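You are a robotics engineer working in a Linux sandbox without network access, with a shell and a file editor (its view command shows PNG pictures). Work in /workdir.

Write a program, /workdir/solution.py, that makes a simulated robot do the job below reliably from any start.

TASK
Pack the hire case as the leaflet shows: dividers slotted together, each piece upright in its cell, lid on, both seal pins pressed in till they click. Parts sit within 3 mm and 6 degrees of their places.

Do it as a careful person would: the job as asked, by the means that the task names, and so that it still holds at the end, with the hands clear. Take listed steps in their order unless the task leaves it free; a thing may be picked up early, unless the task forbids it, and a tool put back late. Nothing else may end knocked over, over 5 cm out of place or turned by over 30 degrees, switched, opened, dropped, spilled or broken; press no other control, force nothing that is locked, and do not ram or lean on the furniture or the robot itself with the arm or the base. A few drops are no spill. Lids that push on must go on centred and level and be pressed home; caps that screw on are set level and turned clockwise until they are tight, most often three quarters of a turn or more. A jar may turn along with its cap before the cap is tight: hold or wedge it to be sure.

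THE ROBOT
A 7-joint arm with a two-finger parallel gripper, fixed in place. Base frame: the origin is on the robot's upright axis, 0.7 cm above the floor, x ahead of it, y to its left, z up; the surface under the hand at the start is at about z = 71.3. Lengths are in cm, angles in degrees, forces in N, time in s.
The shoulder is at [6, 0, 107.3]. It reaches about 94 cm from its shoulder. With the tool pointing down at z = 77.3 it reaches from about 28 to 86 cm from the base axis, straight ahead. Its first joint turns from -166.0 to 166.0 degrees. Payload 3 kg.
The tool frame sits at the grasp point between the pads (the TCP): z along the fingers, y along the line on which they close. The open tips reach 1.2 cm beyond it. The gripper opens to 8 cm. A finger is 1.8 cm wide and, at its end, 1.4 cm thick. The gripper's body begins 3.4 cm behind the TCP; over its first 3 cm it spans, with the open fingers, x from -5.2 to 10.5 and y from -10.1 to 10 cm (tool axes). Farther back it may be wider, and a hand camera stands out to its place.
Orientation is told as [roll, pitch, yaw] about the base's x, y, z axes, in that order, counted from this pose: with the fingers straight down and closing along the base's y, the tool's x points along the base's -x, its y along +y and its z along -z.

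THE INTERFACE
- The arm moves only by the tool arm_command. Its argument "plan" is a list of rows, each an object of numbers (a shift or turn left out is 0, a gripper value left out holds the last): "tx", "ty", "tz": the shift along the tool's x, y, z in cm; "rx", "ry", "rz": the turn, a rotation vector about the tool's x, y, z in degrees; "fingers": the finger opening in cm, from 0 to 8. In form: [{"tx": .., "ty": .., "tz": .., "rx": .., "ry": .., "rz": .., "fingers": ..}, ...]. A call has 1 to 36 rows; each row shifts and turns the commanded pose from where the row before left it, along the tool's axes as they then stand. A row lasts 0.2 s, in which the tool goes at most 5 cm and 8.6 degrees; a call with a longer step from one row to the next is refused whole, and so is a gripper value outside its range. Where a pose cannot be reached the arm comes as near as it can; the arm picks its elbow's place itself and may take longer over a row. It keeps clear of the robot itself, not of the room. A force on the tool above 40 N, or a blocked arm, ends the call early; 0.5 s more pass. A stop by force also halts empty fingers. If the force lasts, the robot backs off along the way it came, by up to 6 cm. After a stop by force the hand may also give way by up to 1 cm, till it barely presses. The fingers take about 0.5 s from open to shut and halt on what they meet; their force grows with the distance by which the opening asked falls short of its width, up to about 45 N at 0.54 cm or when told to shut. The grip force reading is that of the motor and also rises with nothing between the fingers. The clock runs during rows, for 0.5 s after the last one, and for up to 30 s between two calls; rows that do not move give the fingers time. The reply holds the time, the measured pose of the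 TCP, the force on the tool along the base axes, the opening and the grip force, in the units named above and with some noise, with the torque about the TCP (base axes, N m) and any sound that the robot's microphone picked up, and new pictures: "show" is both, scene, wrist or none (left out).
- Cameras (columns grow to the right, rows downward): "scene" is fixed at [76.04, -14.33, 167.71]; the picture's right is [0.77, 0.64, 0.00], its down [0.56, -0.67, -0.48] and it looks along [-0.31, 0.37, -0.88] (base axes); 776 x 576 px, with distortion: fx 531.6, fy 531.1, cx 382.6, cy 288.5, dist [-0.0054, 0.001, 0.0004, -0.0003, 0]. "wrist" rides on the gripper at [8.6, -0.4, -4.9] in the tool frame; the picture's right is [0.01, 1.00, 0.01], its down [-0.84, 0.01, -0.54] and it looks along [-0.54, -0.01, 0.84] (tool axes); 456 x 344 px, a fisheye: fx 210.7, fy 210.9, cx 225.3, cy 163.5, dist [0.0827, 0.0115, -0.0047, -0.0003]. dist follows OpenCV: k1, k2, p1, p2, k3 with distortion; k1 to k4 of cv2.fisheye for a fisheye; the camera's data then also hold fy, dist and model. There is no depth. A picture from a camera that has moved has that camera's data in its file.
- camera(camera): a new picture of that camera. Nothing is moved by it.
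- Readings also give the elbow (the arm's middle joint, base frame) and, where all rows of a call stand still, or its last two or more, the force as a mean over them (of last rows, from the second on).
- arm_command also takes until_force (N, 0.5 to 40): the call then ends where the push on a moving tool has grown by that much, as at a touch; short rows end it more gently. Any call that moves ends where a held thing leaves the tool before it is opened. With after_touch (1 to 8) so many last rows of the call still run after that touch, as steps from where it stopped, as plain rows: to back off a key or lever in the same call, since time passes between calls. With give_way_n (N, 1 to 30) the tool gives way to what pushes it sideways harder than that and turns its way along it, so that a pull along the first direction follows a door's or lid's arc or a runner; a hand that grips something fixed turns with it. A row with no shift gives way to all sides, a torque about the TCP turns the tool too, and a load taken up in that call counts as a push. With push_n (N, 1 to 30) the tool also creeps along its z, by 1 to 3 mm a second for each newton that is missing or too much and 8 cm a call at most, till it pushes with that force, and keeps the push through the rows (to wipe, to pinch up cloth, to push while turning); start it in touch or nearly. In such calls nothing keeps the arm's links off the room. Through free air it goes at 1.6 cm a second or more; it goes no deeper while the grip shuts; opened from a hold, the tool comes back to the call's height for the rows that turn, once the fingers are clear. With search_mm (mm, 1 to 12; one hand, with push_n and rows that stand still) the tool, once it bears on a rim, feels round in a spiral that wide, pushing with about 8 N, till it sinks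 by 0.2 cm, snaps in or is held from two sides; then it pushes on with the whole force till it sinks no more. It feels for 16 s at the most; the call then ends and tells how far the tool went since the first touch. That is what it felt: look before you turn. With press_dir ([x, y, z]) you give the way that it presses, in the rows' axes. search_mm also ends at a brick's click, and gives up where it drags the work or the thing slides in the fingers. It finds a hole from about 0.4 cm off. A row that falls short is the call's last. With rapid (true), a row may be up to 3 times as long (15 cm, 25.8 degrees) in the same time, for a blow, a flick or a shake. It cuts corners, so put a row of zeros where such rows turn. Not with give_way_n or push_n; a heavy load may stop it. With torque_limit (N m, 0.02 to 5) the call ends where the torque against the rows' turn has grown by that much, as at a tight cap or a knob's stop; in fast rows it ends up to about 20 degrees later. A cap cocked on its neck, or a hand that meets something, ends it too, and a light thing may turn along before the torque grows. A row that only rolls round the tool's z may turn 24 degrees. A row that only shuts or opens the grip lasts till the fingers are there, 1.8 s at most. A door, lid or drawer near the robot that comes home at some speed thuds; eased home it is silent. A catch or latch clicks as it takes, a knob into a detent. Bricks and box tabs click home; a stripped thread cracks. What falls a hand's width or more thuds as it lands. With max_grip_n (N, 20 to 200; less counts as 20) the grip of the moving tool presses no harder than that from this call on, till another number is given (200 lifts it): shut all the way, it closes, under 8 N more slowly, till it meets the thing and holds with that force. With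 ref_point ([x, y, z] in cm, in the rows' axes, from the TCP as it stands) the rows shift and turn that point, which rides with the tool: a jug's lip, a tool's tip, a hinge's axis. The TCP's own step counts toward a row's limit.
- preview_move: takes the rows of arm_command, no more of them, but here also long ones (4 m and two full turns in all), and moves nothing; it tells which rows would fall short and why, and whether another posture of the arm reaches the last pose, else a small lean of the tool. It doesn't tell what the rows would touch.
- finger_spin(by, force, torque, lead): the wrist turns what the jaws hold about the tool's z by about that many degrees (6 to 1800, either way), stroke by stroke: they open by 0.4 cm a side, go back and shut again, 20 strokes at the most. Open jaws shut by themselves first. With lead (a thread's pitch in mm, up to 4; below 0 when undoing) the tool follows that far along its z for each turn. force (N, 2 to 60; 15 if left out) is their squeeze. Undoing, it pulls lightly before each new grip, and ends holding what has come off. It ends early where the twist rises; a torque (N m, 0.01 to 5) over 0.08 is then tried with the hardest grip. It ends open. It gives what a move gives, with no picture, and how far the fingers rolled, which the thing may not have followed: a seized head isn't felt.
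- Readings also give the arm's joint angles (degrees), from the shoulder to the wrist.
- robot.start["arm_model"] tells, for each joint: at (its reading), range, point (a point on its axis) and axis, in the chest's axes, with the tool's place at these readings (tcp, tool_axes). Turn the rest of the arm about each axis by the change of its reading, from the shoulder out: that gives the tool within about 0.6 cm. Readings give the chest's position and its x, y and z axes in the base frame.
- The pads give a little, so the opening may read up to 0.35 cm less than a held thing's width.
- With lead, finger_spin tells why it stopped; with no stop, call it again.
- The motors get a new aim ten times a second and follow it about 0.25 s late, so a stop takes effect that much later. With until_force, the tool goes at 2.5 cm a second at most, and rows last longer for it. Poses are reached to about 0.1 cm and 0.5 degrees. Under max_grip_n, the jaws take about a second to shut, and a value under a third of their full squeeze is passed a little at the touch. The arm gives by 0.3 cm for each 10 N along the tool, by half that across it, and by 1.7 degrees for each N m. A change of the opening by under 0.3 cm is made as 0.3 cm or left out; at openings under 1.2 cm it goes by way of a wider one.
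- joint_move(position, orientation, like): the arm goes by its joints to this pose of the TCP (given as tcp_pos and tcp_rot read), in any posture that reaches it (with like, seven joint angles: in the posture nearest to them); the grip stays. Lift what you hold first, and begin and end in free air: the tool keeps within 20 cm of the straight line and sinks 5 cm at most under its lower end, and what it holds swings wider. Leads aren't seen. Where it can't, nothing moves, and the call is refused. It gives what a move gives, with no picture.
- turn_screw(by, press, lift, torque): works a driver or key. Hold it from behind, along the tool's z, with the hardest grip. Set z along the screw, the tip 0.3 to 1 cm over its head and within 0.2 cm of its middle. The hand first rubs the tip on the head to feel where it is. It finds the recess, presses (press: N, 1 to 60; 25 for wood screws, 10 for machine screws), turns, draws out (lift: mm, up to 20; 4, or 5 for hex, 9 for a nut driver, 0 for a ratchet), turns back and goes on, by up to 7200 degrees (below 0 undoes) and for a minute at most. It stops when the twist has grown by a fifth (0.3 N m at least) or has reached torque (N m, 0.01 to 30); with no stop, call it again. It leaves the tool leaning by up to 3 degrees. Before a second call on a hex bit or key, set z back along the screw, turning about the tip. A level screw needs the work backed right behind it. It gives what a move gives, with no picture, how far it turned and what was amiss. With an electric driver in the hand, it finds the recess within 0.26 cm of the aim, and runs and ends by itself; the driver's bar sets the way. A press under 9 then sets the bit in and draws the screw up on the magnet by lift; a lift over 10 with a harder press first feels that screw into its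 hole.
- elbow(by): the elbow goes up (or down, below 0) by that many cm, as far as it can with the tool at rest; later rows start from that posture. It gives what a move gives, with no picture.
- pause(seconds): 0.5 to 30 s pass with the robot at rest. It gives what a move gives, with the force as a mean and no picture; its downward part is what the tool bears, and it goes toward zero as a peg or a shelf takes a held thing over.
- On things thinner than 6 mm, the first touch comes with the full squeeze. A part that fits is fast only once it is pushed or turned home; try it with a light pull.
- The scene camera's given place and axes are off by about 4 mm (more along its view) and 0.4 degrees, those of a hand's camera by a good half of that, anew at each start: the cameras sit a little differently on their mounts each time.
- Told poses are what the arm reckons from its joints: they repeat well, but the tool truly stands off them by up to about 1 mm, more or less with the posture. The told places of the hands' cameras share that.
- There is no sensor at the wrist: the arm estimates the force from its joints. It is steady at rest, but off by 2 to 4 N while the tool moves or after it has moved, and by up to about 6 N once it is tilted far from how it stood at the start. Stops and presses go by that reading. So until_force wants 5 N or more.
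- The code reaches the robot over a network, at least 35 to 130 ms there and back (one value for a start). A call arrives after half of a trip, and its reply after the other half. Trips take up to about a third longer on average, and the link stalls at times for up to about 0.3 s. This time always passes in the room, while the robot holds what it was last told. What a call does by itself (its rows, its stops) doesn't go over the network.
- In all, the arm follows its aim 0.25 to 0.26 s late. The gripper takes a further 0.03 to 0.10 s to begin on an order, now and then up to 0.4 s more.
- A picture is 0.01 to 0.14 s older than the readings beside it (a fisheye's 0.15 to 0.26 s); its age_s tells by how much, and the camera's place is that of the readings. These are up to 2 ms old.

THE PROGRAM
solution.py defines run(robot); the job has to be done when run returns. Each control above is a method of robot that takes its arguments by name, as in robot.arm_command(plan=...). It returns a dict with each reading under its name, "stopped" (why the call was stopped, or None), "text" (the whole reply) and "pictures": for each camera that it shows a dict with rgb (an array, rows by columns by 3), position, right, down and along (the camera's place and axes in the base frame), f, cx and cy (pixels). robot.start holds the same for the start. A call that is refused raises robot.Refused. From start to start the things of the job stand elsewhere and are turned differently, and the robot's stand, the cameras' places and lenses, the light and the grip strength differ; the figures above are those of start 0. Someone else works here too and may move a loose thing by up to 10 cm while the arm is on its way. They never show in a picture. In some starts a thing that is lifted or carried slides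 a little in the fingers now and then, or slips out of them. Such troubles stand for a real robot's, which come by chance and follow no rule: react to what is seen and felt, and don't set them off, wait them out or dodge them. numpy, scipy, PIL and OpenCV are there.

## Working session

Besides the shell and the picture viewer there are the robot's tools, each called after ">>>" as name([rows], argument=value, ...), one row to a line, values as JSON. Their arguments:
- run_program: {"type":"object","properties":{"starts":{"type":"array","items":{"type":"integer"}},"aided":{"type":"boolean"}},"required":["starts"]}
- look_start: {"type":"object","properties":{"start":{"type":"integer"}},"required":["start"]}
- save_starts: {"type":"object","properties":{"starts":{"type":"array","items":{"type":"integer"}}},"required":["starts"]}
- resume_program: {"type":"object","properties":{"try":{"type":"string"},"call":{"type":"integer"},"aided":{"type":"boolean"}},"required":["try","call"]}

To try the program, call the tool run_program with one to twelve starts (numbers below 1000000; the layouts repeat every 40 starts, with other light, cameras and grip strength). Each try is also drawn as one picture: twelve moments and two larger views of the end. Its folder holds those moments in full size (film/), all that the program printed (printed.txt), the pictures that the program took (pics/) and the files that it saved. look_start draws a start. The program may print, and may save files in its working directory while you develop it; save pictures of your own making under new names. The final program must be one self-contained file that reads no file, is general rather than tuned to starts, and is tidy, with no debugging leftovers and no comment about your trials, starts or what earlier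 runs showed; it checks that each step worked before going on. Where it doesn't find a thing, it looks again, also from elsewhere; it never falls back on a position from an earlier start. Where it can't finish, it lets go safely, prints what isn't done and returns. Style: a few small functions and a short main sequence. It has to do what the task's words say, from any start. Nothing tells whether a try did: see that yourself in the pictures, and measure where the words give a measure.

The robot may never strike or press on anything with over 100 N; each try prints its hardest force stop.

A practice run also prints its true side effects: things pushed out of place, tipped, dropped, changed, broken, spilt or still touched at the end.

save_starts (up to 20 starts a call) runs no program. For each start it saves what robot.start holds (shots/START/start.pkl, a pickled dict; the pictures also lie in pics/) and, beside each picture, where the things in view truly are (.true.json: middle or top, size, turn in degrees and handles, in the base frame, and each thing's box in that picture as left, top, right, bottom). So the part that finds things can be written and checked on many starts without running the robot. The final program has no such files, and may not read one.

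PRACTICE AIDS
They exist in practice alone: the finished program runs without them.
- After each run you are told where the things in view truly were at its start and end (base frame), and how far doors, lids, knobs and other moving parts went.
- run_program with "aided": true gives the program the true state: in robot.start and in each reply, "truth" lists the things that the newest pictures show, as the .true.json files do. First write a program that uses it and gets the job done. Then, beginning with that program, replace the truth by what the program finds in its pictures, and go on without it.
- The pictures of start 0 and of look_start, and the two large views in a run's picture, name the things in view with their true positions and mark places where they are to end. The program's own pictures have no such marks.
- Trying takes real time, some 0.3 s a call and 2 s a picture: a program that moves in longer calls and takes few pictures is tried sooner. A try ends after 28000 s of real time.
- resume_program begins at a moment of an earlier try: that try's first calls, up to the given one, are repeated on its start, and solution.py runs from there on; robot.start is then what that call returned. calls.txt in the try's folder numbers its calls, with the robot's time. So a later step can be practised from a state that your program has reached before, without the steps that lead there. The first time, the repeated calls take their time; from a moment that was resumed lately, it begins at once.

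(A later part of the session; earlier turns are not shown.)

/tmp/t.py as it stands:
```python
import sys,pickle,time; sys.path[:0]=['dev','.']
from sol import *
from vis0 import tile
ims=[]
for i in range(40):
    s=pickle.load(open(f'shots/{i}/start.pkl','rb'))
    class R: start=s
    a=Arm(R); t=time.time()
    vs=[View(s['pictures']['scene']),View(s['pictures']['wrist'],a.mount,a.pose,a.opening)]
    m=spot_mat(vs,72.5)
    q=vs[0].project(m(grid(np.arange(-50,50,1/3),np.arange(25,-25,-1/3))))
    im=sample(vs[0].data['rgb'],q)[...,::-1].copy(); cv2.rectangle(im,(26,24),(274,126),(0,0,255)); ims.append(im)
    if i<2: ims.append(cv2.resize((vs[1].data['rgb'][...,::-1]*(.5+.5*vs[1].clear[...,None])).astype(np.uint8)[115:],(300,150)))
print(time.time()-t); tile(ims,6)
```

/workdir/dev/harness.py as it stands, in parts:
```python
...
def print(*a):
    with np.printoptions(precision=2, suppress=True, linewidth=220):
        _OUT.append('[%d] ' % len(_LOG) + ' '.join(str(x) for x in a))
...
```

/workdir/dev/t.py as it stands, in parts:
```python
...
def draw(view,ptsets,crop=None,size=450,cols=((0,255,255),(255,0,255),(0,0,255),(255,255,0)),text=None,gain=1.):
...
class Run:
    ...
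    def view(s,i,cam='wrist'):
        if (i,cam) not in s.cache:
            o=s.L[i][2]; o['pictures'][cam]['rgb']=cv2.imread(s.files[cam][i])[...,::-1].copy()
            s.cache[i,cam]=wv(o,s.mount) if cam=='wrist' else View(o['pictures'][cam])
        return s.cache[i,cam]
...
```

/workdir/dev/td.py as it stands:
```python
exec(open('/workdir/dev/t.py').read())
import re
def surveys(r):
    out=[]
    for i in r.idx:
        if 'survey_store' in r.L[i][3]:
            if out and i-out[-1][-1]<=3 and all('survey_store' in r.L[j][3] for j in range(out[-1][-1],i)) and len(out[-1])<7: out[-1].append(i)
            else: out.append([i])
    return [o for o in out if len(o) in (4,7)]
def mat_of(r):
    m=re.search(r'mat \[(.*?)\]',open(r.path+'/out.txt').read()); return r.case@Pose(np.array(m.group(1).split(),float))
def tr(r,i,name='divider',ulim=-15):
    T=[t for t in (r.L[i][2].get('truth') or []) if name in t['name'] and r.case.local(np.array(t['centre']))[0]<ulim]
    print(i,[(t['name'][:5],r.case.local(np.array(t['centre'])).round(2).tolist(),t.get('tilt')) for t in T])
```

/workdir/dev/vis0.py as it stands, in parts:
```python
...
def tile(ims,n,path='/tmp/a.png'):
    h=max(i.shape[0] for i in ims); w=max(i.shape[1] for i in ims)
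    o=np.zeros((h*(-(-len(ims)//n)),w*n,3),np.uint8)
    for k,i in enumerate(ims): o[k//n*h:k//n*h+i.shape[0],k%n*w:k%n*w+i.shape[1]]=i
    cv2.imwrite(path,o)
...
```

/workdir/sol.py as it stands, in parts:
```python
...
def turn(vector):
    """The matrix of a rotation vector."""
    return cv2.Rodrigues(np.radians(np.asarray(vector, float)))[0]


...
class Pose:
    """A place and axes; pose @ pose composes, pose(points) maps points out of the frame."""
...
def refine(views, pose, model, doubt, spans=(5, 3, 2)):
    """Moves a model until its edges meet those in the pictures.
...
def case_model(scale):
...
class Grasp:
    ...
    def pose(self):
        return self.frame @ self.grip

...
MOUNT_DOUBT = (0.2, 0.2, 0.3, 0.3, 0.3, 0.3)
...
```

```bash
cd /workdir && cat src/b_case.py src/f_case.py src/z_main.py
```

```text
# ---------------------------------------------------------------- finding the mat and the case


def plan_view(views, points, feature):
    """A feature of the colours at the points, averaged over the views that show them."""
    total, weight = 0.0, 0.0
    for view in views:
        pixels = view.project(points)
        shown = view.shows(pixels)
        if shown.any():
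            values = feature(sample(cv2.blur(view.colour, (3, 3)), pixels), shown)
            total, weight = total + values * shown, weight + shown
    return np.float32(total / np.maximum(weight, 1) + np.zeros(points.shape[:-1]))


def greenness(colours, shown):
    """1 on the mat and -1 on the grey things around it."""
    green = colours @ GREEN
    grey, full = np.percentile(green[shown], [40, 96])
    return np.clip(4 * (green - grey) / max(full - grey, 0.05) - 2, -1, 1)


def match_shape(image, points, shape, reach, yaws):
    """Slides and turns the weights shape(x, y) over a plan view: the best score and pose."""
    step = norm(points[0, 1] - points[0, 0])
    offsets = np.arange(-int(reach / step), int(reach / step) + 1) * step
    best = (-np.inf, None)
    for yaw in yaws:
        x, y, _ = np.moveaxis(grid(offsets, offsets) @ turn(yaw * Z), -1, 0)
        weights = np.float32(shape(x, y))
        scores = cv2.filter2D(image, -1, weights / np.abs(weights).sum(), borderType=cv2.BORDER_CONSTANT)
        at = np.unravel_index(scores.argmax(), scores.shape)
        if scores[at] > best[0]:
            best = (scores[at], Pose(points[at], turn(yaw * Z)))
    return best


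def outside(x, y, half):
    """How far points lie outside a rectangle round the origin; below 0 within it."""
    dx, dy = np.abs(x) - half[0], np.abs(y) - half[1]
    return np.hypot(np.maximum(dx, 0), np.maximum(dy, 0)) + np.minimum(np.maximum(dx, dy), 0)


def facing_away(pose):
    """The pose or its half turn, whichever has its y pointing away from the robot."""
    return pose if pose.R[:, 1] @ (pose.p - SHOULDER) > 0 else pose.nudged([0, 0, 0, 0, 0, 180])


def spot_mat(views, height):
    """The rough pose of the green mat, or None."""
    def shape(x, y):
        out = outside(x, y, MAT_SIZE / 2)
        return np.where(out < 0, 0.3 + 0.7 * (out > -5), -1.0 * (out < 6))

    points = grid(np.arange(-35, 115.0), np.arange(-85, 110.0), height)
    score, pose = match_shape(plan_view(views, points, greenness), points, shape, 54, range(0, 180, 3))
    return facing_away(pose) if score > 0.15 else None


def spot_case(views, near):
    """The rough pose of the case, which stands out from the mat, within 15 cm of a pose."""
    def shape(x, y):
        out = np.minimum(outside(x, y, LEDGE), outside(x, y, LUG))
        return np.where(out < 0, -0.4 - 0.6 * (out > -2.5), 1.0 * (out < 2.5))

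    points = near.p + grid(*[np.arange(-30, 30, 0.4)] * 2, LEDGE[2])
    image = plan_view(views, points, greenness)
    pose = match_shape(image, points, shape, 20, near.yaw + np.arange(-40, 40, 1.5))[1]
    return pose.shifted(-LEDGE[2] * Z)


def lug_edges(height):
    x, y, _ = LUG
    return both_ends(edges_along([[x - 2.4, -y, height], [x, -y, height], [x, y, height], [x - 2.4, y, height]], 0.4))


def hole_edges(radius, height):
    return both_ends(edges_along(ring(radius, height) + HOLE_X * X, 0.16))


def case_model(scale):
    rim = edges_along(rectangle(*RIM - [WALL / 2, WALL / 2, 0]), 0.7)
    lugs, holes = lug_edges(LUG[2]), hole_edges(HOLE_RADIUS, LUG[2])

    def model(view, pose):
        body = [pose(scale * rectangle(*RIM))]
        return [(scale * rim, stripe(LIGHT, WALL)),
                (unhidden(view, pose, scale * lugs, body), more(LIGHT + BLUE / 2)),
                (unhidden(view, pose, scale * holes, body), more(-LIGHT))]
    return model


def fit_mat(views, pose, scale):
    edges = edges_along(rectangle(*scale * MAT_SIZE / 2, 0), 1.5)
    return refine(views, pose, lambda *_: [(edges, more(GREEN))], (4, 2, 0, 0, 0, 3), (30, 15, 6, 3)).pose


LEAFLET_SIZE, LEAFLET_SLOPE = (42.0, 31.0), 58.0


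def find_leaflet(views, mat):
    """The sloping plane behind the mat on which the print is the same in all pictures."""
    marks = [np.tanh(3 * cv2.morphologyEx(view.colour @ LIGHT, cv2.MORPH_BLACKHAT, np.ones((9, 9)))) for view in views]
    prints = [cv2.GaussianBlur(mark, (0, 0), 2) - cv2.GaussianBlur(mark, (0, 0), 7) for mark in marks]
    xs = np.arange(-45, 45.0)

    def agreement(y, yaw):
        plane = mat.nudged([0, y, -MAT_THICKNESS, 0, 0, yaw]).nudged([0, 0, 0, LEAFLET_SLOPE, 0, 0])
        pixels = [view.project(plane(grid(xs, np.arange(5, 31.0)))) for view in views]
        values = np.array([sample(ink, at) * view.shows(at) for view, ink, at in zip(views, prints, pixels)])
        alike = np.mean(values.sum(0) ** 2 - np.sum(values ** 2, 0), 0)
        alike = ndimage.uniform_filter1d(alike, int(LEAFLET_SIZE[0]), mode="constant")
        return alike.max(), y, yaw, plane.nudged([xs[alike.argmax()], 0, 0, 0, 0, 0])

    _, y, yaw, _ = max(agreement(y, yaw) for y in np.arange(17, 42, 1.2) for yaw in range(-32, 33, 4))
    return max(agreement(y + dy, yaw + by) for dy in (-1, -0.5, 0, 0.5, 1) for by in (-3, -1.5, 0, 1.5, 3))[-1]


# ---------------------------------------------------------------- step 1: the case

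MOUNT_DOUBT = (0.2, 0.2, 0.3, 0.3, 0.3, 0.3)


def locate_mat(bench):
    """Finds the mat in the scene camera's picture or, failing that, in views from the hand."""
    arm = bench.arm
    scene = View(arm.robot.camera(camera="scene")["pictures"]["scene"])
    views = [scene]
    for azimuth in (60, 20, -20, -60):
        bench.mat = spot_mat(views, ROUGH_WORK_HEIGHT)
        if bench.mat:
            return scene
        high = from_polar([azimuth, 50, ROUGH_WORK_HEIGHT + 40, 0, 0, 0])
        arm.follow(arm.route(high, high.p[2]) + [high] * 2, show="wrist")
        views.append(arm.view())
    raise Trouble("the mat isn't to be seen")


def measure_case(bench):
    """Measures the case from all sides, which also tells how the hand's camera sits. Returns those views."""
    model, scene = case_model(1), locate_mat(bench)
    views = [bench.look_at(bench.mat.p, 40, slant=12)]
    bench.mat = spot_mat([scene, *views], ROUGH_WORK_HEIGHT) or bench.mat
    case = refine(views, spot_case(views, bench.mat), model, (1, 1, 1, 0, 0, 3), (6, 4, 2)).pose
    behind = [scene, *views] + [bench.look_at(bench.mat([12 * side, 26, 8]), 40, 25 * side, 40) for side in (1, -1)]
    bench.leaflet = find_leaflet(behind, bench.mat)
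    for distance, yaw, slant in ((27, -90, 5), (24, 0, 20), (27, 90, 5), (24, 170, 20)):
        views.append(bench.look_at(case([0, 0, 4]), distance, yaw, slant))
    fit = refine(views, case, model, (1, 1, 2, 0, 0, 3, 0.04, *MOUNT_DOUBT), (8, 5, 3, 2))
    print("case", fit.pose.p, fit.growth, fit.support, bench.arm.mount, "leaflet", fit.pose.local(bench.leaflet.p))  #D
    if fit.support < 0.5:
        bench.arm.mount[:] = 0
        raise Trouble("the case isn't to be seen")
    bench.case, bench.scale = fit.pose, fit.growth
    bench.mat = fit_mat(views, bench.mat.shifted((fit.pose.p - bench.mat.p) * Z), bench.scale)
    bench.leaflet = find_leaflet(behind, bench.mat)
    return views + [bench.look_at(fit.pose([13 * side, 0, 4]), 15, -90 * side) for side in (-1, 1)]


def feel_floor(bench):
    """Touches the case's floor. Returns how much higher it is than it looked."""
    arm = bench.arm
    bench.go(Pose(bench.case([0, 0, 8]), hand(outward(bench.case.p))), fingers=0)
    if arm.sink(5.5, step=0.5) or not arm.sink(2.5, step=0.12):
        raise Trouble("the case's floor isn't where it seemed to be")
    rise = arm.pose.p[2] - TIP - FLOOR - bench.case.p[2]
    print("floor", rise, arm.reply["ft_force"])  #D
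    arm.shift(7 * Z, 1.5)
    return rise


def study_table(bench):
    """Finds everything on the table, and sets the measures right by a touch once nothing can roll off."""
    views = measure_case(bench)
    survey_table(bench)
    secure_pins(bench)
    rise = feel_floor(bench) * Z
    fit = refine(views, bench.case.shifted(rise), case_model(bench.scale), (0.3, 0.3, 0, 0, 0, 1, 0.01, *MOUNT_DOUBT), (3, 2, 2))
    bench.case, bench.mat, bench.scale = fit.pose, bench.mat.shifted(rise), bench.scale * fit.growth
    print("case", bench.case.p, bench.scale, fit.support, bench.arm.mount, "mat", bench.case.local(bench.mat.p), "leaflet", bench.case.local(bench.leaflet.p))  #D
    _pk.dump((bench.case.p, bench.case.R, bench.scale, bench.arm.mount), open("cal.pkl", "wb")); _pk.dump((bench.mat.p, bench.mat.R, bench.leaflet.p, bench.leaflet.R), open("cal2.pkl", "wb"))  #D


# ---------------------------------------------------------------- the job

def persist(bench, bring, is_in, *place, tries=10):
    """Brings a part to its place until it is seen to be there. After trouble, it looks at everything afresh."""
    trouble = None
    for _ in range(tries):
        try:
            if trouble:
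                bench.let_go()
            else:
                bring(bench, *place)
            if is_in(bench, *place):
                return bench.tried.clear()
            trouble = None
        except Trouble as error:
            print("TROUBLE", error)  #D
            trouble = bench.last_trouble = error
        bench.cups = []
    raise Trouble(bench.last_trouble)


def withdraw(bench):
    """Leaves the hand empty and clear of the work."""
    for _ in range(3):
        with suppress(Trouble):
            bench.let_go()
            return bench.go(bench.above(bench.arm.aim, 25))


def run(robot):
    bench = Bench(robot)
    steps = {"finding the parts": study_table, "dividers": pack_dividers, "pieces": pack_cups,
             "lid": close_case, "seal pins": seal_case}
    try:
        for name, step in list(steps.items()):
            step(bench)
            del steps[name]
        print("The case is packed and sealed.")
    except Trouble as trouble:
        print(f"Stopped because {trouble}. Not done: {', '.join(steps)}.")
    if bench.mat:
        bench.let_go(); bench.look_at(bench.case([0, 0, 4]), 30)  #D
        withdraw(bench)
```

```bash
cd /workdir && cat src/e_bench.py src/j_pins.py
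```

```text
# ---------------------------------------------------------------- keeping clear of things

TRAVEL_HEIGHT = 15.0
DETOUR = 20.0       # the cost of a grasp that only serves to move a thing to where it can be taken
STORE = np.array([-27.6, -9.9, 0.0])      # the middle of the dividers' clips, which are part of the mat
HOLDERS = np.array([[-3.38, -12.1, 0.0], [3.38, -12.1, 0.0]])       # and so are two tubes for the pins
FENCE = np.array([(side * x, y, z) for side, x, y, z in product((1, -1), range(57, 79, 3), range(-36, 45, 3), range(1, 20, 3))
                  if x == 57 or z == 19])       # keeps the hand off the furniture past the table's ends


@dataclass
class Grasp:
    frame: Pose         # the thing's pose
    grip: Pose          # the tool's pose in that frame
    width: float
    slack: float        # by how much the fingers open wider
    cost: float = 0.0
    thing: object = None

    @property
    def pose(self):
        return self.frame @ self.grip

    @property
    def opening(self):
        return self.width + self.slack


def hand_boxes(opening):
    """The hand as boxes in the tool's frame, by their ranges in x, y and z; the fingers' come first."""
    inner = opening / 2
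    finger = [(0.9, FINGER_THICKNESS, (-0.5, TIP)), (1.0, 1.8, (-1.2, -0.5)), (1.1, 2.3, (-2, -1.2)), (1.1, 2.7, (-3.7, -2))]
    boxes = [[(-half, half), sorted([side * inner, side * (inner + thick)]), zs]
             for half, thick, zs in finger for side in (-1, 1)]
    return np.array(boxes + [[(-2.2, 2.2), (-10.1, 10.1), (-5, -3.6)], [(-3.2, 3.2), (-10.1, 10.1), (-11, -5)],
                             [(-5.3, 11.4), (-2.5, 2.5), (-11, -5.1)], [(-5.5, 5.5), (-5.5, 5.5), (-28, -11)]])


def wrist_gap(pose, cloud, ground):
    """How far the wrist and the forearm's end beside it stay off the points and the ground, wherever the elbow is."""
    along, centres = pose.R[:, 2], []
    for aside in (-18, 18):
        forearm = turn((outward(pose.p) + aside) * Z) @ turn((105 - 1.1 * stretch(pose)) * Y) @ X
        axle = unit(np.cross(forearm, along))
        wrist = pose.p - WRIST_BEHIND * along - WRIST_ASIDE * np.cross(along, axle)
        centres += [wrist, wrist + 11.5 * axle]
    return min(norm(cloud - centre).min(initial=centre[2] - ground) - 5.5 for centre in centres)


def gaps(pose, opening, cloud, ground):
    """How far each finger and the hand's body, which is given extra room, stay off the points and the ground."""
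    boxes = hand_boxes(opening)
    points = pose.local(cloud[norm(cloud - pose([0, 0, -8])) < 23])
    out = np.abs(points[:, None] - boxes.mean(2)) - np.ptp(boxes, axis=2) / 2
    lowest = pose.p[2] + np.sum(np.min(boxes * pose.R[2, :, None], 2), 1)
    free = np.minimum(np.min(norm(out.clip(0)) + out.max(2).clip(None, 0), 0, initial=9.0), 4 * (lowest - ground))
    return np.array([free[:8:2].min(), free[1:8:2].min(), min(free[8:].min() - 0.3, wrist_gap(pose, cloud, ground))])


def block_cloud(x, y, z, rows=1.25):
    """Points on the sides and the top of a block that stands round the origin."""
    xs, ys = (np.linspace(-half, half, int(half / 0.3) + 2) for half in (x, y))
    top = grid(xs, ys, z)
    border = np.vstack([top[0], top[-1], top[:, 0], top[:, -1]])
    return np.vstack([top[::2, ::2].reshape(-1, 3)] + [border - drop * Z for drop in np.arange(0, z, rows)])


def cup_cloud(cup, scale):
    height = cup.kind.height
    rings = [ring(CUP_RADIUS, z, 24) for z in np.linspace(0.5, height, 5)] + [ring(1.0, height, 6)]
    return cup.pose(scale * np.vstack(rings))


class Bench:
    """What is known of the things on the table, and the moves that keep clear of them."""

    def __init__(self, robot):
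        self.arm = Arm(robot)
        self.scale = 1.0
        self.mat = self.case = self.leaflet = self.lid = None
        self.dividers, self.cups, self.pins = [], [], []        # the loose ones
        self.packed = set()                     # the kinds and cells of the cups in the case
        self.held = None                        # the grasp of what is in the hand
        self.tried = []                         # the places and tool poses chosen since the last part was packed
        self.last_trouble = "a part isn't seen in its place"

    @property
    def store(self):
        return self.mat @ Pose(self.scale * STORE)

    def obstacles(self, but=None):
        scale = self.scale
        parts = [self.store(scale * (block_cloud(0.5, 5.8, CLIP_HEIGHT) + x * X)) for x in (CLIP_X, -CLIP_X)]
        parts += [self.mat(FENCE)] + [self.mat(scale * (block_cloud(*HOLDER) + foot)) for foot in HOLDERS]
        parts += [pin(solid) for pin in self.pins for solid in pin_solids(scale)]
        if self.case:
            parts += [self.case(scale * block_cloud(*size)) for size in (RIM, LEDGE, LUG)]
        if self.lid:
            parts += [self.lid(scale * block_cloud(*size)) for size in (LID, HANDLE, (*LUG[:2], TAB_THICKNESS))]
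        if self.leaflet:
            width, height = LEAFLET_SIZE
            parts += [self.leaflet(grid(np.arange(-1.5, width + 2) - width / 2, np.arange(height), 0.3).reshape(-1, 3))]
        parts += [d.pose(scale * block_cloud(d.length / 2, WALL / 2, DIVIDER_HEIGHT, 0.32 if d.fallen else 1.25))
                  for d in self.dividers if d is not but]
        cups = self.cups + [Cup(kind, self.at(x, y, FLOOR)) for kind, x, y in self.packed]
        return np.vstack(parts + [cup_cloud(cup, scale) for cup in cups if cup is not but])

    def ground(self, point, margin=0.0):
        return on_ground(point, self.mat, self.scale, margin)

    def at(self, x, y, z=0.0, yaw=0.0):
        """A pose that is given in the case's frame and in nominal lengths."""
        return self.case.nudged([*self.scale * np.array([x, y, z]), 0, 0, yaw])

    def route(self, pose, lowest=TRAVEL_HEIGHT):
        """The lowest way to the pose on which the hand stays clear."""
        cloud = self.obstacles()
        cloud = cloud[cloud[:, 2] > self.mat.p[2] + lowest - 7]
        for height in self.mat.p[2] + lowest + np.array([0, 5, 10, 16]):
            poses = self.arm.route(pose, height)
            if all(gaps(step, 8, cloud, 0).min() > 1 for step in poses if step.p[2] > height - 0.1):
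                break
        return poses

    def go(self, pose, fingers=None, lowest=TRAVEL_HEIGHT):
        self.arm.follow(self.route(pose, lowest), fingers)

    def look_from(self, pose, fingers=None):
        self.arm.follow(self.route(pose) + [pose] * 2, fingers, show="wrist")
        self.arm.trim()
        return self.arm.view()

    def look_at(self, target, distance, yaw=0, slant=4):
        """A view of the target, with the fingers out of the way; the yaw counts from the arm's heading."""
        cloud, fingers = self.obstacles(), None if self.held else 8
        if self.arm.is_wound_up() and not self.held:
            in_the_open = from_polar([outward(self.mat.p), 42, self.mat.p[2] + 35, 0, 0, 0])
            with suppress(Trouble):
                self.arm.follow(self.arm.route(in_the_open, self.mat.p[2] + 22))
            self.arm.unwind(in_the_open)
            print("  unwound", self.arm.reply["joint angles"])  #D
        for pose in self.arm.vantages(target, distance, yaw, slant):
            if strain(pose) < 1.2 and gaps(pose, 8, cloud, self.mat.p[2] + 7).min() > 2:
                return self.look_from(pose, fingers)
        return self.look_from(within_reach(Pose(target + 28 * Z, hand(outward(target)))), fingers)

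    def look_along(self, frame, distance, slant=4, period=360):
        """A view of a frame's origin with the camera facing along its x or, with a period of 180, against it."""
        middle = np.mean(YAW_RANGE)
        return self.look_at(frame.p, distance, wrap(frame.yaw - outward(frame.p) - middle, period) + middle, slant)

    def free_spots(self, cloud):
        """Level frames on the mat with room round them, turned every way, and how unhandy each is."""
        for spot in self.mat(self.scale * grid(np.arange(-28, 37, 4), np.arange(-11, 12, 3.6))).reshape(-1, 3):
            room = norm(flat(cloud - spot)).min()
            for yaw in range(0, 360 * (room > 4), 30):
                yield Pose(spot, turn(yaw * Z) @ self.mat.R), 10 / room + abs(norm(flat(spot - SHOULDER)) - 48) / 15

    def choose(self, grasps, room, least=0.05, but=None):
        """The cheapest grasp in reach with the least gap round the hand; less than room counts against it."""
        def effort(grasp):
            pose = grasp.pose
            earlier = [old for place, old in self.tried if norm(place - grasp.frame.p) < 1]
            repeats = sum(norm(pose.p - old.p) + 3 * np.abs(pose.R - old.R).max() < 1 for old in earlier)
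            return grasp.cost + strain(pose) + 6 * len(earlier) + 4 * repeats ** 2

        cloud, rated = self.obstacles(but), []
        for cost, grasp in sorted(((effort(grasp), grasp) for grasp in grasps), key=lambda pair: pair[0]):
            if cost == np.inf or len(rated) >= 12 and cost > rated[11][0]:
                break
            tips = grasp.pose([[0, side * (grasp.opening + FINGER_THICKNESS) / 2, TIP] for side in (1, -1)])
            free = gaps(grasp.pose, grasp.opening, cloud, max(self.ground(tip, 1.0)[2] for tip in tips))
            if free[:2].min() > least and free[2] > 0.05:
                cost += 3 * np.sum(np.maximum(1 - free / room, 0) ** 2)
                rated = sorted(rated + [(cost, grasp)], key=lambda pair: pair[0])
        for _, grasp in rated[:12]:
            if self.arm.can_follow(self.route(grasp.pose)):
                self.tried.append((grasp.frame.p, grasp.pose))
                return grasp
        raise NoRoom("the hand has no room")

    def above(self, pose, height=TRAVEL_HEIGHT):
        return within_reach(pose.shifted((self.mat.p[2] + height - pose.p[2]) * Z))

    def lower(self, pose):
        """Feels its way down to the pose, making up for the arm's lag on the last stretch."""
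        arm = self.arm
        if not arm.feel(pose.shifted(2 * Z)):
            return False
        return arm.feel(pose.shifted(0.7 * flat(arm.aim.p - arm.pose.p)), step=0.3)

    def reach(self, pose):
        if not self.lower(pose) and self.arm.pose.p[2] > pose.p[2] + 0.35:
            raise Trouble("something is in the hand's way")

    def skim(self, depth):
        """Goes deeper, but stays just clear of what the fingertips meet."""
        if depth > 0 and self.arm.sink(depth):
            self.arm.shift(0.17 * Z)

    def take(self, grasp):
        """Goes down on a thing from above and closes on it."""
        arm = self.arm
        self.reach(grasp.pose)
        self.held = grasp
        arm.close_on(grasp.width)
        if not self.holding() or arm.opening > 1.1 * grasp.width + 0.15:
            raise Trouble("the fingers missed")
        error = grasp.pose.inverse() @ arm.pose
        kept = Pose(error.p * [1, 0, 1], turn(turn_vector(error.R) * Y))    # the pads square up the rest
        self.held = replace(grasp, grip=grasp.grip @ kept)

    def draw_in(self, size):
        """Brings a thing that was taken at the mat's edge in over the mat, as far as there is room, and rights it."""
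        frame, cloud = self.held.frame, self.obstacles()
        if not -1.8 < past_mat(frame.p, self.mat, self.scale) < 4.5:
            return
        axes = turn(swing(frame.R[:, 2], Z) * (lean(frame) < 45)) @ frame.R
        steps = [step for step in grid(*[np.arange(-6, 7)] * 2, MAT_THICKNESS).reshape(-1, 3)
                 if all(norm(flat(cloud - frame.p - share * step)).min() > size + 0.4 for share in (0.4, 0.7, 1))]
        costs = [max(past_mat(frame.p + step, self.mat, self.scale) + 2.2, 0) + norm(step) / 5 for step in steps]
        with suppress(NoRoom):
            self.held = self.choose([replace(self.held, frame=Pose(frame.p + step, axes), cost=cost)
                                     for step, cost in zip(steps, costs)], 1.0)
            print("  drawn in", self.case.R.T @ (self.held.frame.p - frame.p))  #D
            self.arm.feel(self.arm.aim.shifted(1.4 * Z))
            self.arm.feel(self.held.pose.shifted(0.8 * Z))

    def lift(self):
        """Raises what was taken, but lets go of it where it is caught on something."""
        if not self.arm.feel(within_reach(self.arm.aim.shifted(3 * Z)), 8):
            self.release(self.held.slack)
            raise Trouble("a part is caught")

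    def holding(self):
        return self.arm.opening > squeeze(self.held.width) + 0.1 and "left the tool" not in self.arm.reply["text"]

    def load(self):
        """The pose of the thing in the hand."""
        return self.arm.pose @ self.held.grip.inverse()

    def set_down(self, place, gap=0.4, force=6):
        """Lowers the thing in the hand until it rests. Returns how far over its place that is."""
        if self.lower((place @ self.held.grip).shifted(gap * Z)):
            self.arm.sink(gap + 0.8, force, 0.15)
        print("  down", place.local(self.load().p), turn_vector(place.R.T @ self.load().R), self.arm.opening)  #D
        return self.load().p[2] - place.p[2]

    def seat(self, place, gap, tolerance):
        """Lowers the thing in the hand into a close fit, trying a little to each side. Returns whether it went in."""
        for aside in (0 * X, 0.2 * X, -0.2 * X, 0.2 * Y, -0.2 * Y):
            if self.set_down(place @ Pose(aside), gap, 12) < tolerance:
                return True
            self.arm.shift(1.5 * Z)
        return False

    def release(self, slack=1.2):
        width, self.held = max(self.held.width, self.arm.opening), None
        self.arm.grip(width + min(slack, 0.4), width + slack)
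        self.arm.shift(3 * Z)

    def let_go(self):
        """Puts what is still in the hand down at its grasp's frame, and raises the hand."""
        if self.held and self.holding() and norm(self.arm.pose.p - self.held.pose.p) > 0.5:
            self.go(self.above(self.held.pose, 12))
            self.set_down(self.held.frame, 1.2)
        if self.held:
            self.release(self.held.slack)
        self.go(self.above(self.arm.aim, max(TRAVEL_HEIGHT, self.arm.aim.p[2] - self.mat.p[2])))

    def put_aside(self, then):
        """Sets the thing in the hand down on a free spot with room for one of the next grasps, whose frame tells its attitude."""
        def hindrance(pose):
            return min(strain(pose), 10) + 10 * (gaps(pose, held.opening, cloud, self.mat.p[2])[2] < 0.1)

        held, cloud = replace(self.held, slack=1.6), self.obstacles()
        places = [(spot @ then[0].frame, cost) for spot, cost in self.free_spots(cloud)]
        places = [(at, cost + hindrance(at @ held.grip)) for at, cost in places]
        place = self.choose([replace(grasp, frame=at, cost=grasp.cost + cost) for at, cost in places for grasp in then], 2).frame
        self.tried.pop()
        turns = {by: Pose(place.p, turn(by * Z) @ place.R) for by in range(-180, 180, 15)}
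        self.held = self.choose([replace(held, frame=at, cost=abs(by) / 15) for by, at in turns.items()], 0.1, -1)
        print("  aside", self.case.local(self.held.frame.p), polar(self.held.pose).round())  #D
        place = self.held.frame
        self.lift()
        self.let_go()
        return place

    def press(self, spot, proud, force):
        """Presses a thing that stands proud down to the spot with shut fingers. Returns what is left, and any sound."""
        arm = self.arm
        home = min((spot @ Pose(TIP * Z, hand(yaw)) for yaw in (0, 180)), key=strain)
        self.go(home.shifted((proud + 4) * Z), fingers=0)
        self.lower(home.shifted((proud + 0.6) * Z))
        arm.sink(proud + 2, force, 0.15)
        left, sound = arm.pose.p[2] - home.p[2], str(arm.reply.get("heard"))
        print("  pressed", home.local(arm.pose.p), sound)  #D
        arm.shift(4 * Z)
        return left, sound

    def track_case(self, views):
        """Updates the case's pose; where the views don't show it at its place, looks for it from higher up."""
        model = case_model(self.scale)
        fit = refine(views, self.case, model, (0.3, 0.3, 0, 0, 0, 1), (5, 3, 2))
        if norm(fit.pose.p - self.case.p) > 0.12 or fit.support < 0.6: print("  track", self.case.local(fit.pose.p), round(fit.pose.yaw - self.case.yaw, 2), round(fit.support, 2))  #D
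        if fit.support < 0.55:
            views = [self.look_at(self.case.p, 36), self.look_at(self.case.p, 28, 90)]
            fit = best_fit(views, [self.case, spot_case(views, self.case)], model, (1, 1, 0, 0, 0, 3), (8, 5, 3, 2))
            print("  track again", self.case.local(fit.pose.p), round(fit.pose.yaw - self.case.yaw, 2), round(fit.support, 2))  #D
        if fit.support < 0.4:
            raise Trouble("the case isn't to be seen")
        self.case = fit.pose


# ---------------------------------------------------------------- step 5: the pins

TAB_TOP = LUG[2] + TAB_THICKNESS
PIN_SPOTS = ((-8, -17), (14, -17), (-30, -17), (-8, 10), (16, 8), (36, 6), (36, -17), (-30, 6))


def slant_grasp(pin, scale, slack=3.0):
    """The grasp of a lying pin with the hand leaning over its head, so that it can be stood on its tip."""
    return Grasp(pin, side_grip(0.6, 1.1, 0, 50), 2 * scale * HEAD_RADIUS, slack, 0, pin)


def moving_grasps(pin, scale):
    """Grasps of a lying pin from all sides, each centred on what comes between the pads."""
    points = pin(np.vstack(pin_solids(scale) + [ring(SHANK_RADIUS, z, 6) for z in np.arange(-2, 0, 0.3)]))
    head = pin([0, 0, 0.6])
    for aside, pitch in product(range(0, 360, 15), range(-24, 45, 4)):
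        yaw = heading(pin.R[:, 2]) + aside
        x, y, _ = Pose(head, turn(yaw * Z)).local(points).T
        low, high = np.percentile(y[np.abs(x) < FINGER_WIDTH / 2 + 0.2], [0, 100])
        pose = Pose(head + (low + high) / 2 * towards(yaw + 90) + min(0.5 + abs(pitch) / 150, 0.7) * Z, hand(yaw, pitch))
        cost = 2 + abs(wrap(aside, 90)) / 20 + abs(wrap(aside, 180)) / 60 + abs(pitch) / 20
        for slack in (1.6, 0.8):
            yield Grasp(pin, pin.inverse() @ pose, high - low, slack, cost, pin)


def tipping_grasps(pin, scale):
    """Grasps of a pin that stands on its head. Their frame lies flat once the pin is sure to fall on its side."""
    tilted, grip = Pose(0.45 * X, turn(-20 * Y)), side_grip(0.3, -0.1, 0, -45)
    for yaw in range(0, 360, 15):
        yield Grasp(pin.nudged([0, 0, 0, 0, 0, yaw]) @ tilted.inverse(), tilted @ grip, 2 * scale * HEAD_RADIUS, 1.6, 2, pin)


def pin_grasps(bench, pin):
    if lean(pin) > 150:
        return list(tipping_grasps(pin, bench.scale))
    lies_flat = abs(lean(pin) - 90) < 2 and not -1.2 < past_mat(pin.p, bench.mat, bench.scale) < 4.5
    return [slant_grasp(pin, bench.scale, slack) for slack in (3.0, 1.6) if lies_flat] + list(moving_grasps(pin, bench.scale))


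def examine_pin(bench, head):
    """The pose of the pin whose head is near the point, from two close views, or None."""
    views = [bench.look_at(head, 18, yaw, 14) for yaw in (-20, 100)]
    spots = red_spots(views, head + grid(*[np.arange(-4, 4, 0.2)] * 2))
    if not len(spots):
        return None
    fit = fit_pin(views, min(spots, key=lambda spot: norm(spot - head)), bench.mat, bench.scale)
    print("pin", bench.case.local(fit.pose.p), round(wrap(heading(fit.pose.R[:, 2]) - bench.case.yaw)), round(lean(fit.pose)), round(fit.support, 2))  #D
    return fit.pose if fit.support > 0.58 else None


def survey_pins(bench, count):
    """Looks over the table, first where pins were last, until it has found that many loose ones."""
    places, bench.pins = [bench.case.local(pin.p)[:2] for pin in bench.pins] + list(PIN_SPOTS), []
    for x, y in places:
        area = bench.at(x, y)
        spots = red_spots([bench.look_at(area.p, 27)], area(grid(*[np.arange(-17, 17, 0.25)] * 2, 1.0)))
        for head in spots[outside(*bench.case.local(spots).T[:2], bench.scale * LUG) > 0.5][:4]:
            if all(norm(head - pin.p) > 2.5 for pin in bench.pins) and (pin := examine_pin(bench, head)):
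                bench.pins.append(pin)
            if len(bench.pins) == count:
                return


def pick_pin(bench, grasp):
    """Closes on a pin after a look whether it is still there."""
    pin = grasp.thing
    view = bench.look_from(bench.above(grasp.pose, 9.5), fingers=grasp.opening)
    fit = refine([view], pin, pin_model(bench.scale), (0.3, 0.3) if lean(pin) > 150 else (0, 0.3, 0.3, 5), (5, 3, 2))
    print("  grasp", grasp.grip.p, polar(grasp.pose).round(), round(grasp.width, 1), grasp.slack, round(grasp.cost, 1), "relook", pin.local(fit.pose.p), round(fit.support, 2))  #D
    if fit.support < 0.4:
        raise Trouble("the pin has moved")
    bench.take(replace(grasp, frame=fit.pose @ pin.inverse() @ grasp.frame))
    bench.pins = [other for other in bench.pins if other is not pin]
    bench.draw_in(SHANK_LENGTH)


def secure_pins(bench):
    """Moves the pins that a jolt may roll off the mat's edge, and those that the packed case would shut off."""
    level = lying(bench.scale * Z, 0)
    for pin in list(bench.pins):
        if abs(past_mat(pin([0, 0, 0.5]), bench.mat, bench.scale)) < 0.7 or bench.case.local(pin.p)[1] > RIM[1]:
            survey_store(bench)
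            with suppress(Trouble):
                pick_pin(bench, bench.choose(moving_grasps(pin, bench.scale), 0.6, -0.5))
                bench.pins.append(bench.put_aside([slant_grasp(level, bench.scale), replace(bench.held, frame=level)]))
            bench.let_go()


def take_pin(bench, count):
    """Gets one of that many pins into the slanting hand, first laying it elsewhere where there is no room for that."""
    for _ in range(5):
        survey_pins(bench, count)
        if not bench.pins:
            raise Trouble("no loose pin is to be seen")
        grasp = bench.choose([grasp for pin in bench.pins for grasp in pin_grasps(bench, pin)], 0.6, -0.5)
        pick_pin(bench, grasp)
        if grasp.cost == 0:
            return bench.lift()
        laid = bench.put_aside([slant_grasp(lying(bench.scale * Z, 0), bench.scale)])
        bench.pins, count = [laid], 1
    raise Trouble("the pin doesn't stay where it is laid")


def bring_pin(bench, side):
    """Stands a pin in the hole of a tab, with the hand leaning away from the case."""
    take_pin(bench, 2 if side < 0 else 1)
    seats = [(bench.at(side * HOLE_X, 0, TAB_TOP + 1, 90 - 90 * side + by), abs(by) / 30) for by in range(-60, 61, 15)]
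    put = bench.choose([replace(bench.held, frame=seat, slack=0, cost=cost) for seat, cost in seats], 0.3)
    bench.go(put.pose.shifted(8 * Z))
    if not bench.seat(put.frame.shifted(-bench.scale * Z), SHANK_LENGTH + 0.3, 1.45):
        raise Trouble("the pin doesn't go into its hole")
    bench.release(2)


def pin_is_in(bench, side):
    """Looks whether a pin stands in the tab, and presses it home."""
    seat = bench.at(side * HOLE_X, 0, TAB_TOP, 90 - 90 * side)
    view = bench.look_along(seat.nudged([0, 0, 0, 0, 0, 180 - 20 * side]), 16, 25)
    fit = best_fit([view], [seat.shifted(z * Z) for z in (0, 0.7, 1.4)], head_model(bench.scale), (0.2, 0.2, 0.4), (5, 3, 2))
    print("  seen", seat.local(fit.pose.p), round(fit.support, 2))  #D
    if fit.support < 0.5:
        return False
    left, sound = bench.press(seat.shifted(bench.scale * HEAD_HEIGHT * Z), max(seat.local(fit.pose.p)[2], 0.8), 30)
    if "snap" not in sound and "click" not in sound and left > 0.15:
        raise Trouble("the pin doesn't click home")
    return left > -0.6


def seal_case(bench):
    for side in (-1, 1):
        persist(bench, bring_pin, pin_is_in, side)
```

```bash
cd /workdir && cat dev/t.py dev/acc.py dev/sub.py dev/mk.sh dev/harness.py; cat runs/033_start66/out.txt | head -30; ls runs/033_start66 runs/033_start66/pics
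```

```text
import sys; sys.path.insert(0,'/workdir'); sys.path.insert(0,'/workdir/dev')
import pickle, glob, time, json
from sol import *
import sol
from vis0 import tile
np.set_printoptions(precision=3,suppress=True,linewidth=200)
def tool_of(o): return Pose(np.array(o['tcp_pos'],float),Rotation.from_euler('xyz',o['tcp_rot'],degrees=True).as_matrix()@DOWN)
def wv(o,mount): return View(o['pictures']['wrist'],mount,tool_of(o),o['width'])
def draw(view,ptsets,crop=None,size=450,cols=((0,255,255),(255,0,255),(0,0,255),(255,255,0)),text=None,gain=1.):
    im=np.clip(view.data['rgb'][...,::-1]*float(gain),0,255).astype(np.uint8); qs=[view.project(np.reshape(p,(-1,3))) for p in ptsets]
    if crop is None: k=size/im.shape[1]; o=np.zeros(2); sh=(size,int(im.shape[0]*k))
    else:
        q=view.project(np.reshape(crop,(-1,3))) if crop is not True else np.vstack(qs)
        q=np.clip(q,0,[im.shape[1],im.shape[0]])
        lo,hi=q.min(0)-8,q.max(0)+8; w=(hi-lo).max(); o=(lo+hi)/2-w/2; k=size/w; sh=(size,size)
    out=cv2.warpAffine(im,np.array([[k,0,-k*o[0]],[0,k,-k*o[1]]]),sh,flags=cv2.INTER_CUBIC if k>=1 else cv2.INTER_LINEAR)
    for i,q in enumerate(qs):
        for x,y in (q-o)*k:
            if -9<x<3000 and -9<y<3000: cv2.circle(out,(int(round(x)),int(round(y))),1 if k>1.4 else 0,cols[i%len(cols)],-1)
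    if text is not None: cv2.putText(out,str(text),(4,18),0,.6,(0,255,255),2)
    return out
def ray(view,px):
    r=least_squares(lambda d:view.project(view.camera(np.r_[d,1.]))-px,[0,0.]).x
    return view.camera.p,unit(view.camera.R@np.r_[r,1.])
def hit(view,px,z):
    c,d=ray(view,np.array(px,float)); return c+d*(z-c[2])/d[2]
def start0():
    L=pickle.load(open('/workdir/runs/004_start0/log.pkl','rb'))[1:]+pickle.load(open('/workdir/runs/005_start0/log.pkl','rb'))[1:15]
    m=np.array([-0.069,-0.048,-0.259,-0.032,0.177,-0.19])
    h0,h1=np.array([34.16,42.076,71.92]),np.array([54.065,22.,71.92])
    return [wv(o,m) for o in L],Pose((h0+h1)/2,turn(heading(h1-h0)*Z))
def fitdims(vs,pose,d,fn,free=(0,1,2,5),spans=(5,3,2,2,2)):
    """fn(d)-> list of ('sil'|'line', points, contrast, n)"""
    d=np.array(d,float); free=list(free)
    for span in spans:
        M=[]
        for v in vs:
            for k,(kind,S,con,n) in enumerate(fn(d)):
                idx=np.arange(len(S))
                if kind=='sil': idx=cv2.convexHull(np.float32(v.project(pose(S))),None,True,False)[:,0]; idx=np.r_[idx,idx[0]]
                Wt=np.eye(len(S))[idx]
                way=np.r_[0,np.cumsum(norm(np.diff(S[idx],axis=0)))]; at=(np.arange(n)[:,None]+[.5,.52])*way[-1]/n
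                W=np.stack([np.interp(at,way,c) for c in Wt.T],-1); E=W@S
                ok=v.shows(v.project(pose(E[:,0])))
                q,nn,st=find_edges(v,pose(E),con,span); ok&=st>.04
                M.append((v,k,W[ok,0],q[ok],nn[ok]))
        def ap(x):
            st=np.zeros(6); st[free]=x[:len(free)]; return pose.nudged(st),d+x[len(free):]
        def res(x):
            P,dd=ap(x); S=fn(dd)
            return np.concatenate([((v.project(P(W@S[k][1]))-q)*n).sum(1) for v,k,W,q,n in M]+[x*.3])
        r=least_squares(res,np.zeros(len(free)+len(d)),loss='cauchy',f_scale=.2*span); pose,d=ap(r.x)
    return pose,d,np.median(abs(r.fun)),[[pose(W@fn(d)[k][1]) for v2,k,W,q,n in M if v2 is v] for v in vs]
import os
class Run:
        s.path=path=glob.glob('/workdir/runs/'+path)[0]; s.L=pickle.load(open(path+'/log.pkl','rb')); s.mount=np.zeros(6); s.k=int(path.split('start')[-1].split('_')[0])
        s.files={}
        for cam in ('wrist','scene'):
            fs=sorted(glob.glob(path+'/pics/*_%s.png'%cam),key=lambda f:int(f.split('/')[-1].split('_')[0]))
            idx=[i for i,l in enumerate(s.L) if cam in l[2]['pictures']]
            s.files[cam]=dict(zip(idx,fs[len(fs)-len(idx):]))
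        s.idx=list(s.files['wrist']); s.cache={}
        s.truth=s.L[0][2].get('truth')
        if os.path.exists(path+'/cal.pkl'):
            p,R,s.scale,m=pickle.load(open(path+'/cal.pkl','rb')); s.case=Pose(p,R); s.mount[:]=m
    def view(s,i,cam='wrist'):
        if (i,cam) not in s.cache:
            o=s.L[i][2]; o['pictures'][cam]['rgb']=cv2.imread(s.files[cam][i])[...,::-1].copy()
            s.cache[i,cam]=wv(o,s.mount) if cam=='wrist' else View(o['pictures'][cam])
        return s.cache[i,cam]
    @property
    def V(s): return [s.view(i) for i in s.idx]
    def things(s):
        T=[]
        for l in s.L:
            for t in l[2].get('truth') or []:
                if not any(u['name']==t['name'] and norm(np.subtract(u['centre'],t['centre']))<1 for u in T): T.append(t)
        return T
def ortho(views,frame,ur,vr,z,ppc=8):
    P=frame(grid(np.arange(*ur,1/ppc),np.arange(vr[1],vr[0],-1/ppc),z)); best=np.zeros(P.shape[:2]); out=np.zeros(P.shape,np.uint8)
    for v in views:
        q=v.project(P); w=v.shows(q)*(unit(v.camera.p-P)[...,2]); m=w>best; best[m]=w[m]; out[m]=sample(v.data['rgb'],q)[m][:,::-1]
    return out
def moves(r,th=.25):
    """prints changes of true things over the calls"""
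    last={}
    for i,l in enumerate(r.L):
        o=l[2]
        if o.get('heard'): print(i,'heard',o['heard'],l[3][-40:])
        if o.get('stopped') and 'as much as' not in o['stopped']: print(i,'STOP',o['stopped'],l[3][-60:])
def calls(r,a,b):
    for i in range(a,min(b+1,len(r.L))):
        n,kw,o,st=r.L[i]
        if 'tcp_pos' in o: print(i,n[:4],len(kw.get('plan',[])),'/'.join(st.split('/')[-4:-1]),'t',o['clock'],r.case.local(np.array(o['tcp_pos'])).round(2),'F',o['ft_force'],'w',o['width'],(o['stopped'] or '')[:50],o.get('heard') or '','P' if o['pictures'] else '')
def fk(r,angles):
    m=r.L[0][2]['arm_model']; ch=np.array(r.L[0][2]['chest position']); T=Pose(np.zeros(3)); pts=[];axs=[]
    for p,a,at,q in zip(m['point'],m['axis'],m['at'],angles):
        p=np.array(p); R=turn(np.array(a)*(q-at)); pts.append(T(p)+ch); axs.append(T.R@a); T=T@Pose(p-R@p,R)
    return np.array(pts+[T(m['tcp'])+ch]),np.array(axs)
def mark(r,word):
    import re
    m=re.search(r'\[(\d+)\] '+word,open(r.path+'/out.txt').read()); return int(m.group(1)) if m else None
def runs(g): return [Run(p[len('/workdir/runs/'):]) for p in sorted(glob.glob('/workdir/runs/'+g),key=lambda p:(p.split('/')[-1][:3],int(p.split('start')[-1].split('_')[0])))]
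exec(open('/workdir/dev/td.py').read())
def acc(T,s):
    D=[t for t in T if 'divider' in t['name']]; c=np.mean([t['centre'] for t in D],0)
    yaw=np.mean([wrap(t['yaw']-D[0]['yaw'],90) for t in D])+D[0]['yaw']; F=Pose(c,turn(yaw*Z))
    E=[norm([wrap(p[0]-3*s,6*s),wrap(p[1],6*s)]) for t in T if t not in D for p in [F.local(np.array(t['centre']))]]
    return len(T),'max %.2f'%max(E),'tilt',max(t['tilt'] for t in T),'dz %.1f'%np.ptp([t['centre'][2] for t in D])
for r in runs(sys.argv[1]):
    T=[l[2]['truth'] for l in r.L if len(l[2].get('truth') or [])>=16]
    txt=open(r.path+'/out.txt').read()
    print(r.path[14:],acc(T[-1],r.scale) if T else '','snaps',sum('snap' in str(l[2].get('heard')) for l in r.L),'thuds',sum('thud' in str(l[2].get('heard')) for l in r.L),'sealed' in txt, sorted({(round(float(a)),round(float(b))) for a,b,c in re.findall(r'\] pin \[ *(\S+) +(\S+).* (\S+)\n',txt[:txt.find('floor')]) if float(c)>.58}))
def sub(p,a,b,n=1):
    p='/workdir/src/'+p if '/' not in p else p
    s=open(p).read(); assert a in s,(p,a); open(p,'w').write(s.replace(a,b,n))
def cut(p,a,b,new):
    """replaces from a up to (not including) b; b None = the end"""
    p='/workdir/src/'+p; s=open(p).read(); i=s.index(a); j=len(s) if b is None else s.index(b,i+1); open(p,'w').write(s[:i]+new+s[j:])
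#!/bin/bash
# mk.sh [extra files] : builds sol.py and solution.py
cd /workdir; cat src/*.py > sol.py; cat sol.py "$@" > solution.py; python3 -m py_compile solution.py


# ---- dev harness
import pickle as _pk, traceback as _tb, sys as _sys, time as _time, builtins as _b
_LOG = []; _OUT = []; LIMIT = globals().get("LIMIT", 1500)
def print(*a):
    with np.printoptions(precision=2, suppress=True, linewidth=220):
        _OUT.append('[%d] ' % len(_LOG) + ' '.join(str(x) for x in a))
def _slim(o):
    o = dict(o); o['pictures'] = {k: {a: b for a, b in p.items() if a != 'rgb'} for k, p in (o.get('pictures') or {}).items()}
    return o
class _Spy:
    def __init__(s, r):
        s._r = r; s.start = r.start; s.Refused = r.Refused; _LOG.append(('start', {}, _slim(r.start), ''))
    def __getattr__(s, name):
        def call(**kw):
            if len(_LOG) > LIMIT: raise RuntimeError("call limit")
            o = getattr(s._r, name)(**kw)
            st = [f.name for f in _tb.extract_stack()]; st = st[st.index('run') + 2:-1]
            _LOG.append((name, kw, _slim(o), '/'.join(st)))
            return o
        return call
_run = run
def run(robot):
    t0 = _time.process_time()
    try:
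        _run(_Spy(robot))
    except Exception:
        _OUT.append(_tb.format_exc()); _b.print(_OUT[-1][-500:])
    finally:
        _OUT.append('cpu %.0f calls %d pics %d' % (_time.process_time() - t0, len(_LOG), sum(len(l[2]['pictures']) for l in _LOG)))
        _pk.dump(_LOG, open('log.pkl', 'wb')); open('out.txt', 'w').write('\n'.join(_OUT) + '\n'); _b.print(_OUT[-1])
[9] case [48.95 27.48 73.71] 0.9689406366289065 0.28870292887029286 [-0.03  0.03  0.18  0.09  0.21  0.43] leaflet [ 3.64 25.92 -2.31]
[9] Stopped because the case isn't to be seen. Not done: finding the parts, dividers, pieces, lid, seal pins.
Traceback (most recent call last):
  File "solution.py", line 2151, in run
    _run(_Spy(robot))
    ~~~~^^^^^^^^^^^^^
  File "solution.py", line 2123, in run
    bench.let_go(); bench.look_at(bench.case([0, 0, 4]), 30)  #D
                                  ~~~~~~~~~~^^^^^^^^^^^
TypeError: 'NoneType' object is not callable

cpu 1 calls 10 pics 10
runs/033_start66:
calls.txt
film
film.png
log.pkl
out.txt
pics
printed.txt
solution.py

runs/033_start66/pics:
000_scene.json
000_scene.png
000_wrist.json
000_wrist.png
001_scene.json
001_scene.png
002_wrist.json
002_wrist.png
003_wrist.json
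003_wrist.png
005_wrist.json
005_wrist.png
006_wrist.json
006_wrist.png
008_wrist.json
008_wrist.png
009_wrist.json
009_wrist.png
011_wrist.json
011_wrist.png
```

```bash
cd /workdir && sed -i 's/^for r in runs(sys.argv\[1\]):/for r in runs(sys.argv[1]):\n    if not hasattr(r,"scale"): print(r.path[14:],"no cal"); continue/' dev/acc.py && head -3 dev/acc.py && cat > /tmp/c66.py <<'E'
exec(open('/workdir/dev/t.py').read())
r=Run('033_start66'); print(r.idx)
ids=[r.idx[1]]+r.idx[4:]
V=[r.view(i) for i in ids]
p=Pose(np.array([48.95,27.48,73.71]),turn(-42.1*Z))
f=refine(V,p,case_model(1),(1,1,2,0,0,3,.04,*MOUNT_DOUBT),(8,5,3,2)); print(f.pose.p,f.pose.yaw,f.growth,f.support,r.mount)
ims=[]
for v in V:
    E=[f.pose(e[:,0]*f.growth) for e,c in case_model(1)(v,f.pose)]
    ims.append(draw(v,E,crop=True,size=600))
tile(ims,3)
E
python3 /tmp/c66.py
```

```text
exec(open('/workdir/dev/td.py').read())
def acc(T,s):
    D=[t for t in T if 'divider' in t['name']]; c=np.mean([t['centre'] for t in D],0)
[0, 2, 3, 4, 5, 6, 7, 8]
[48.507 28.784 73.527] -43.199513809276525 1.0397044774792683 0.8283898305084746 [ 0.005  0.042  0.504  0.061  0.153 -0.275]
```

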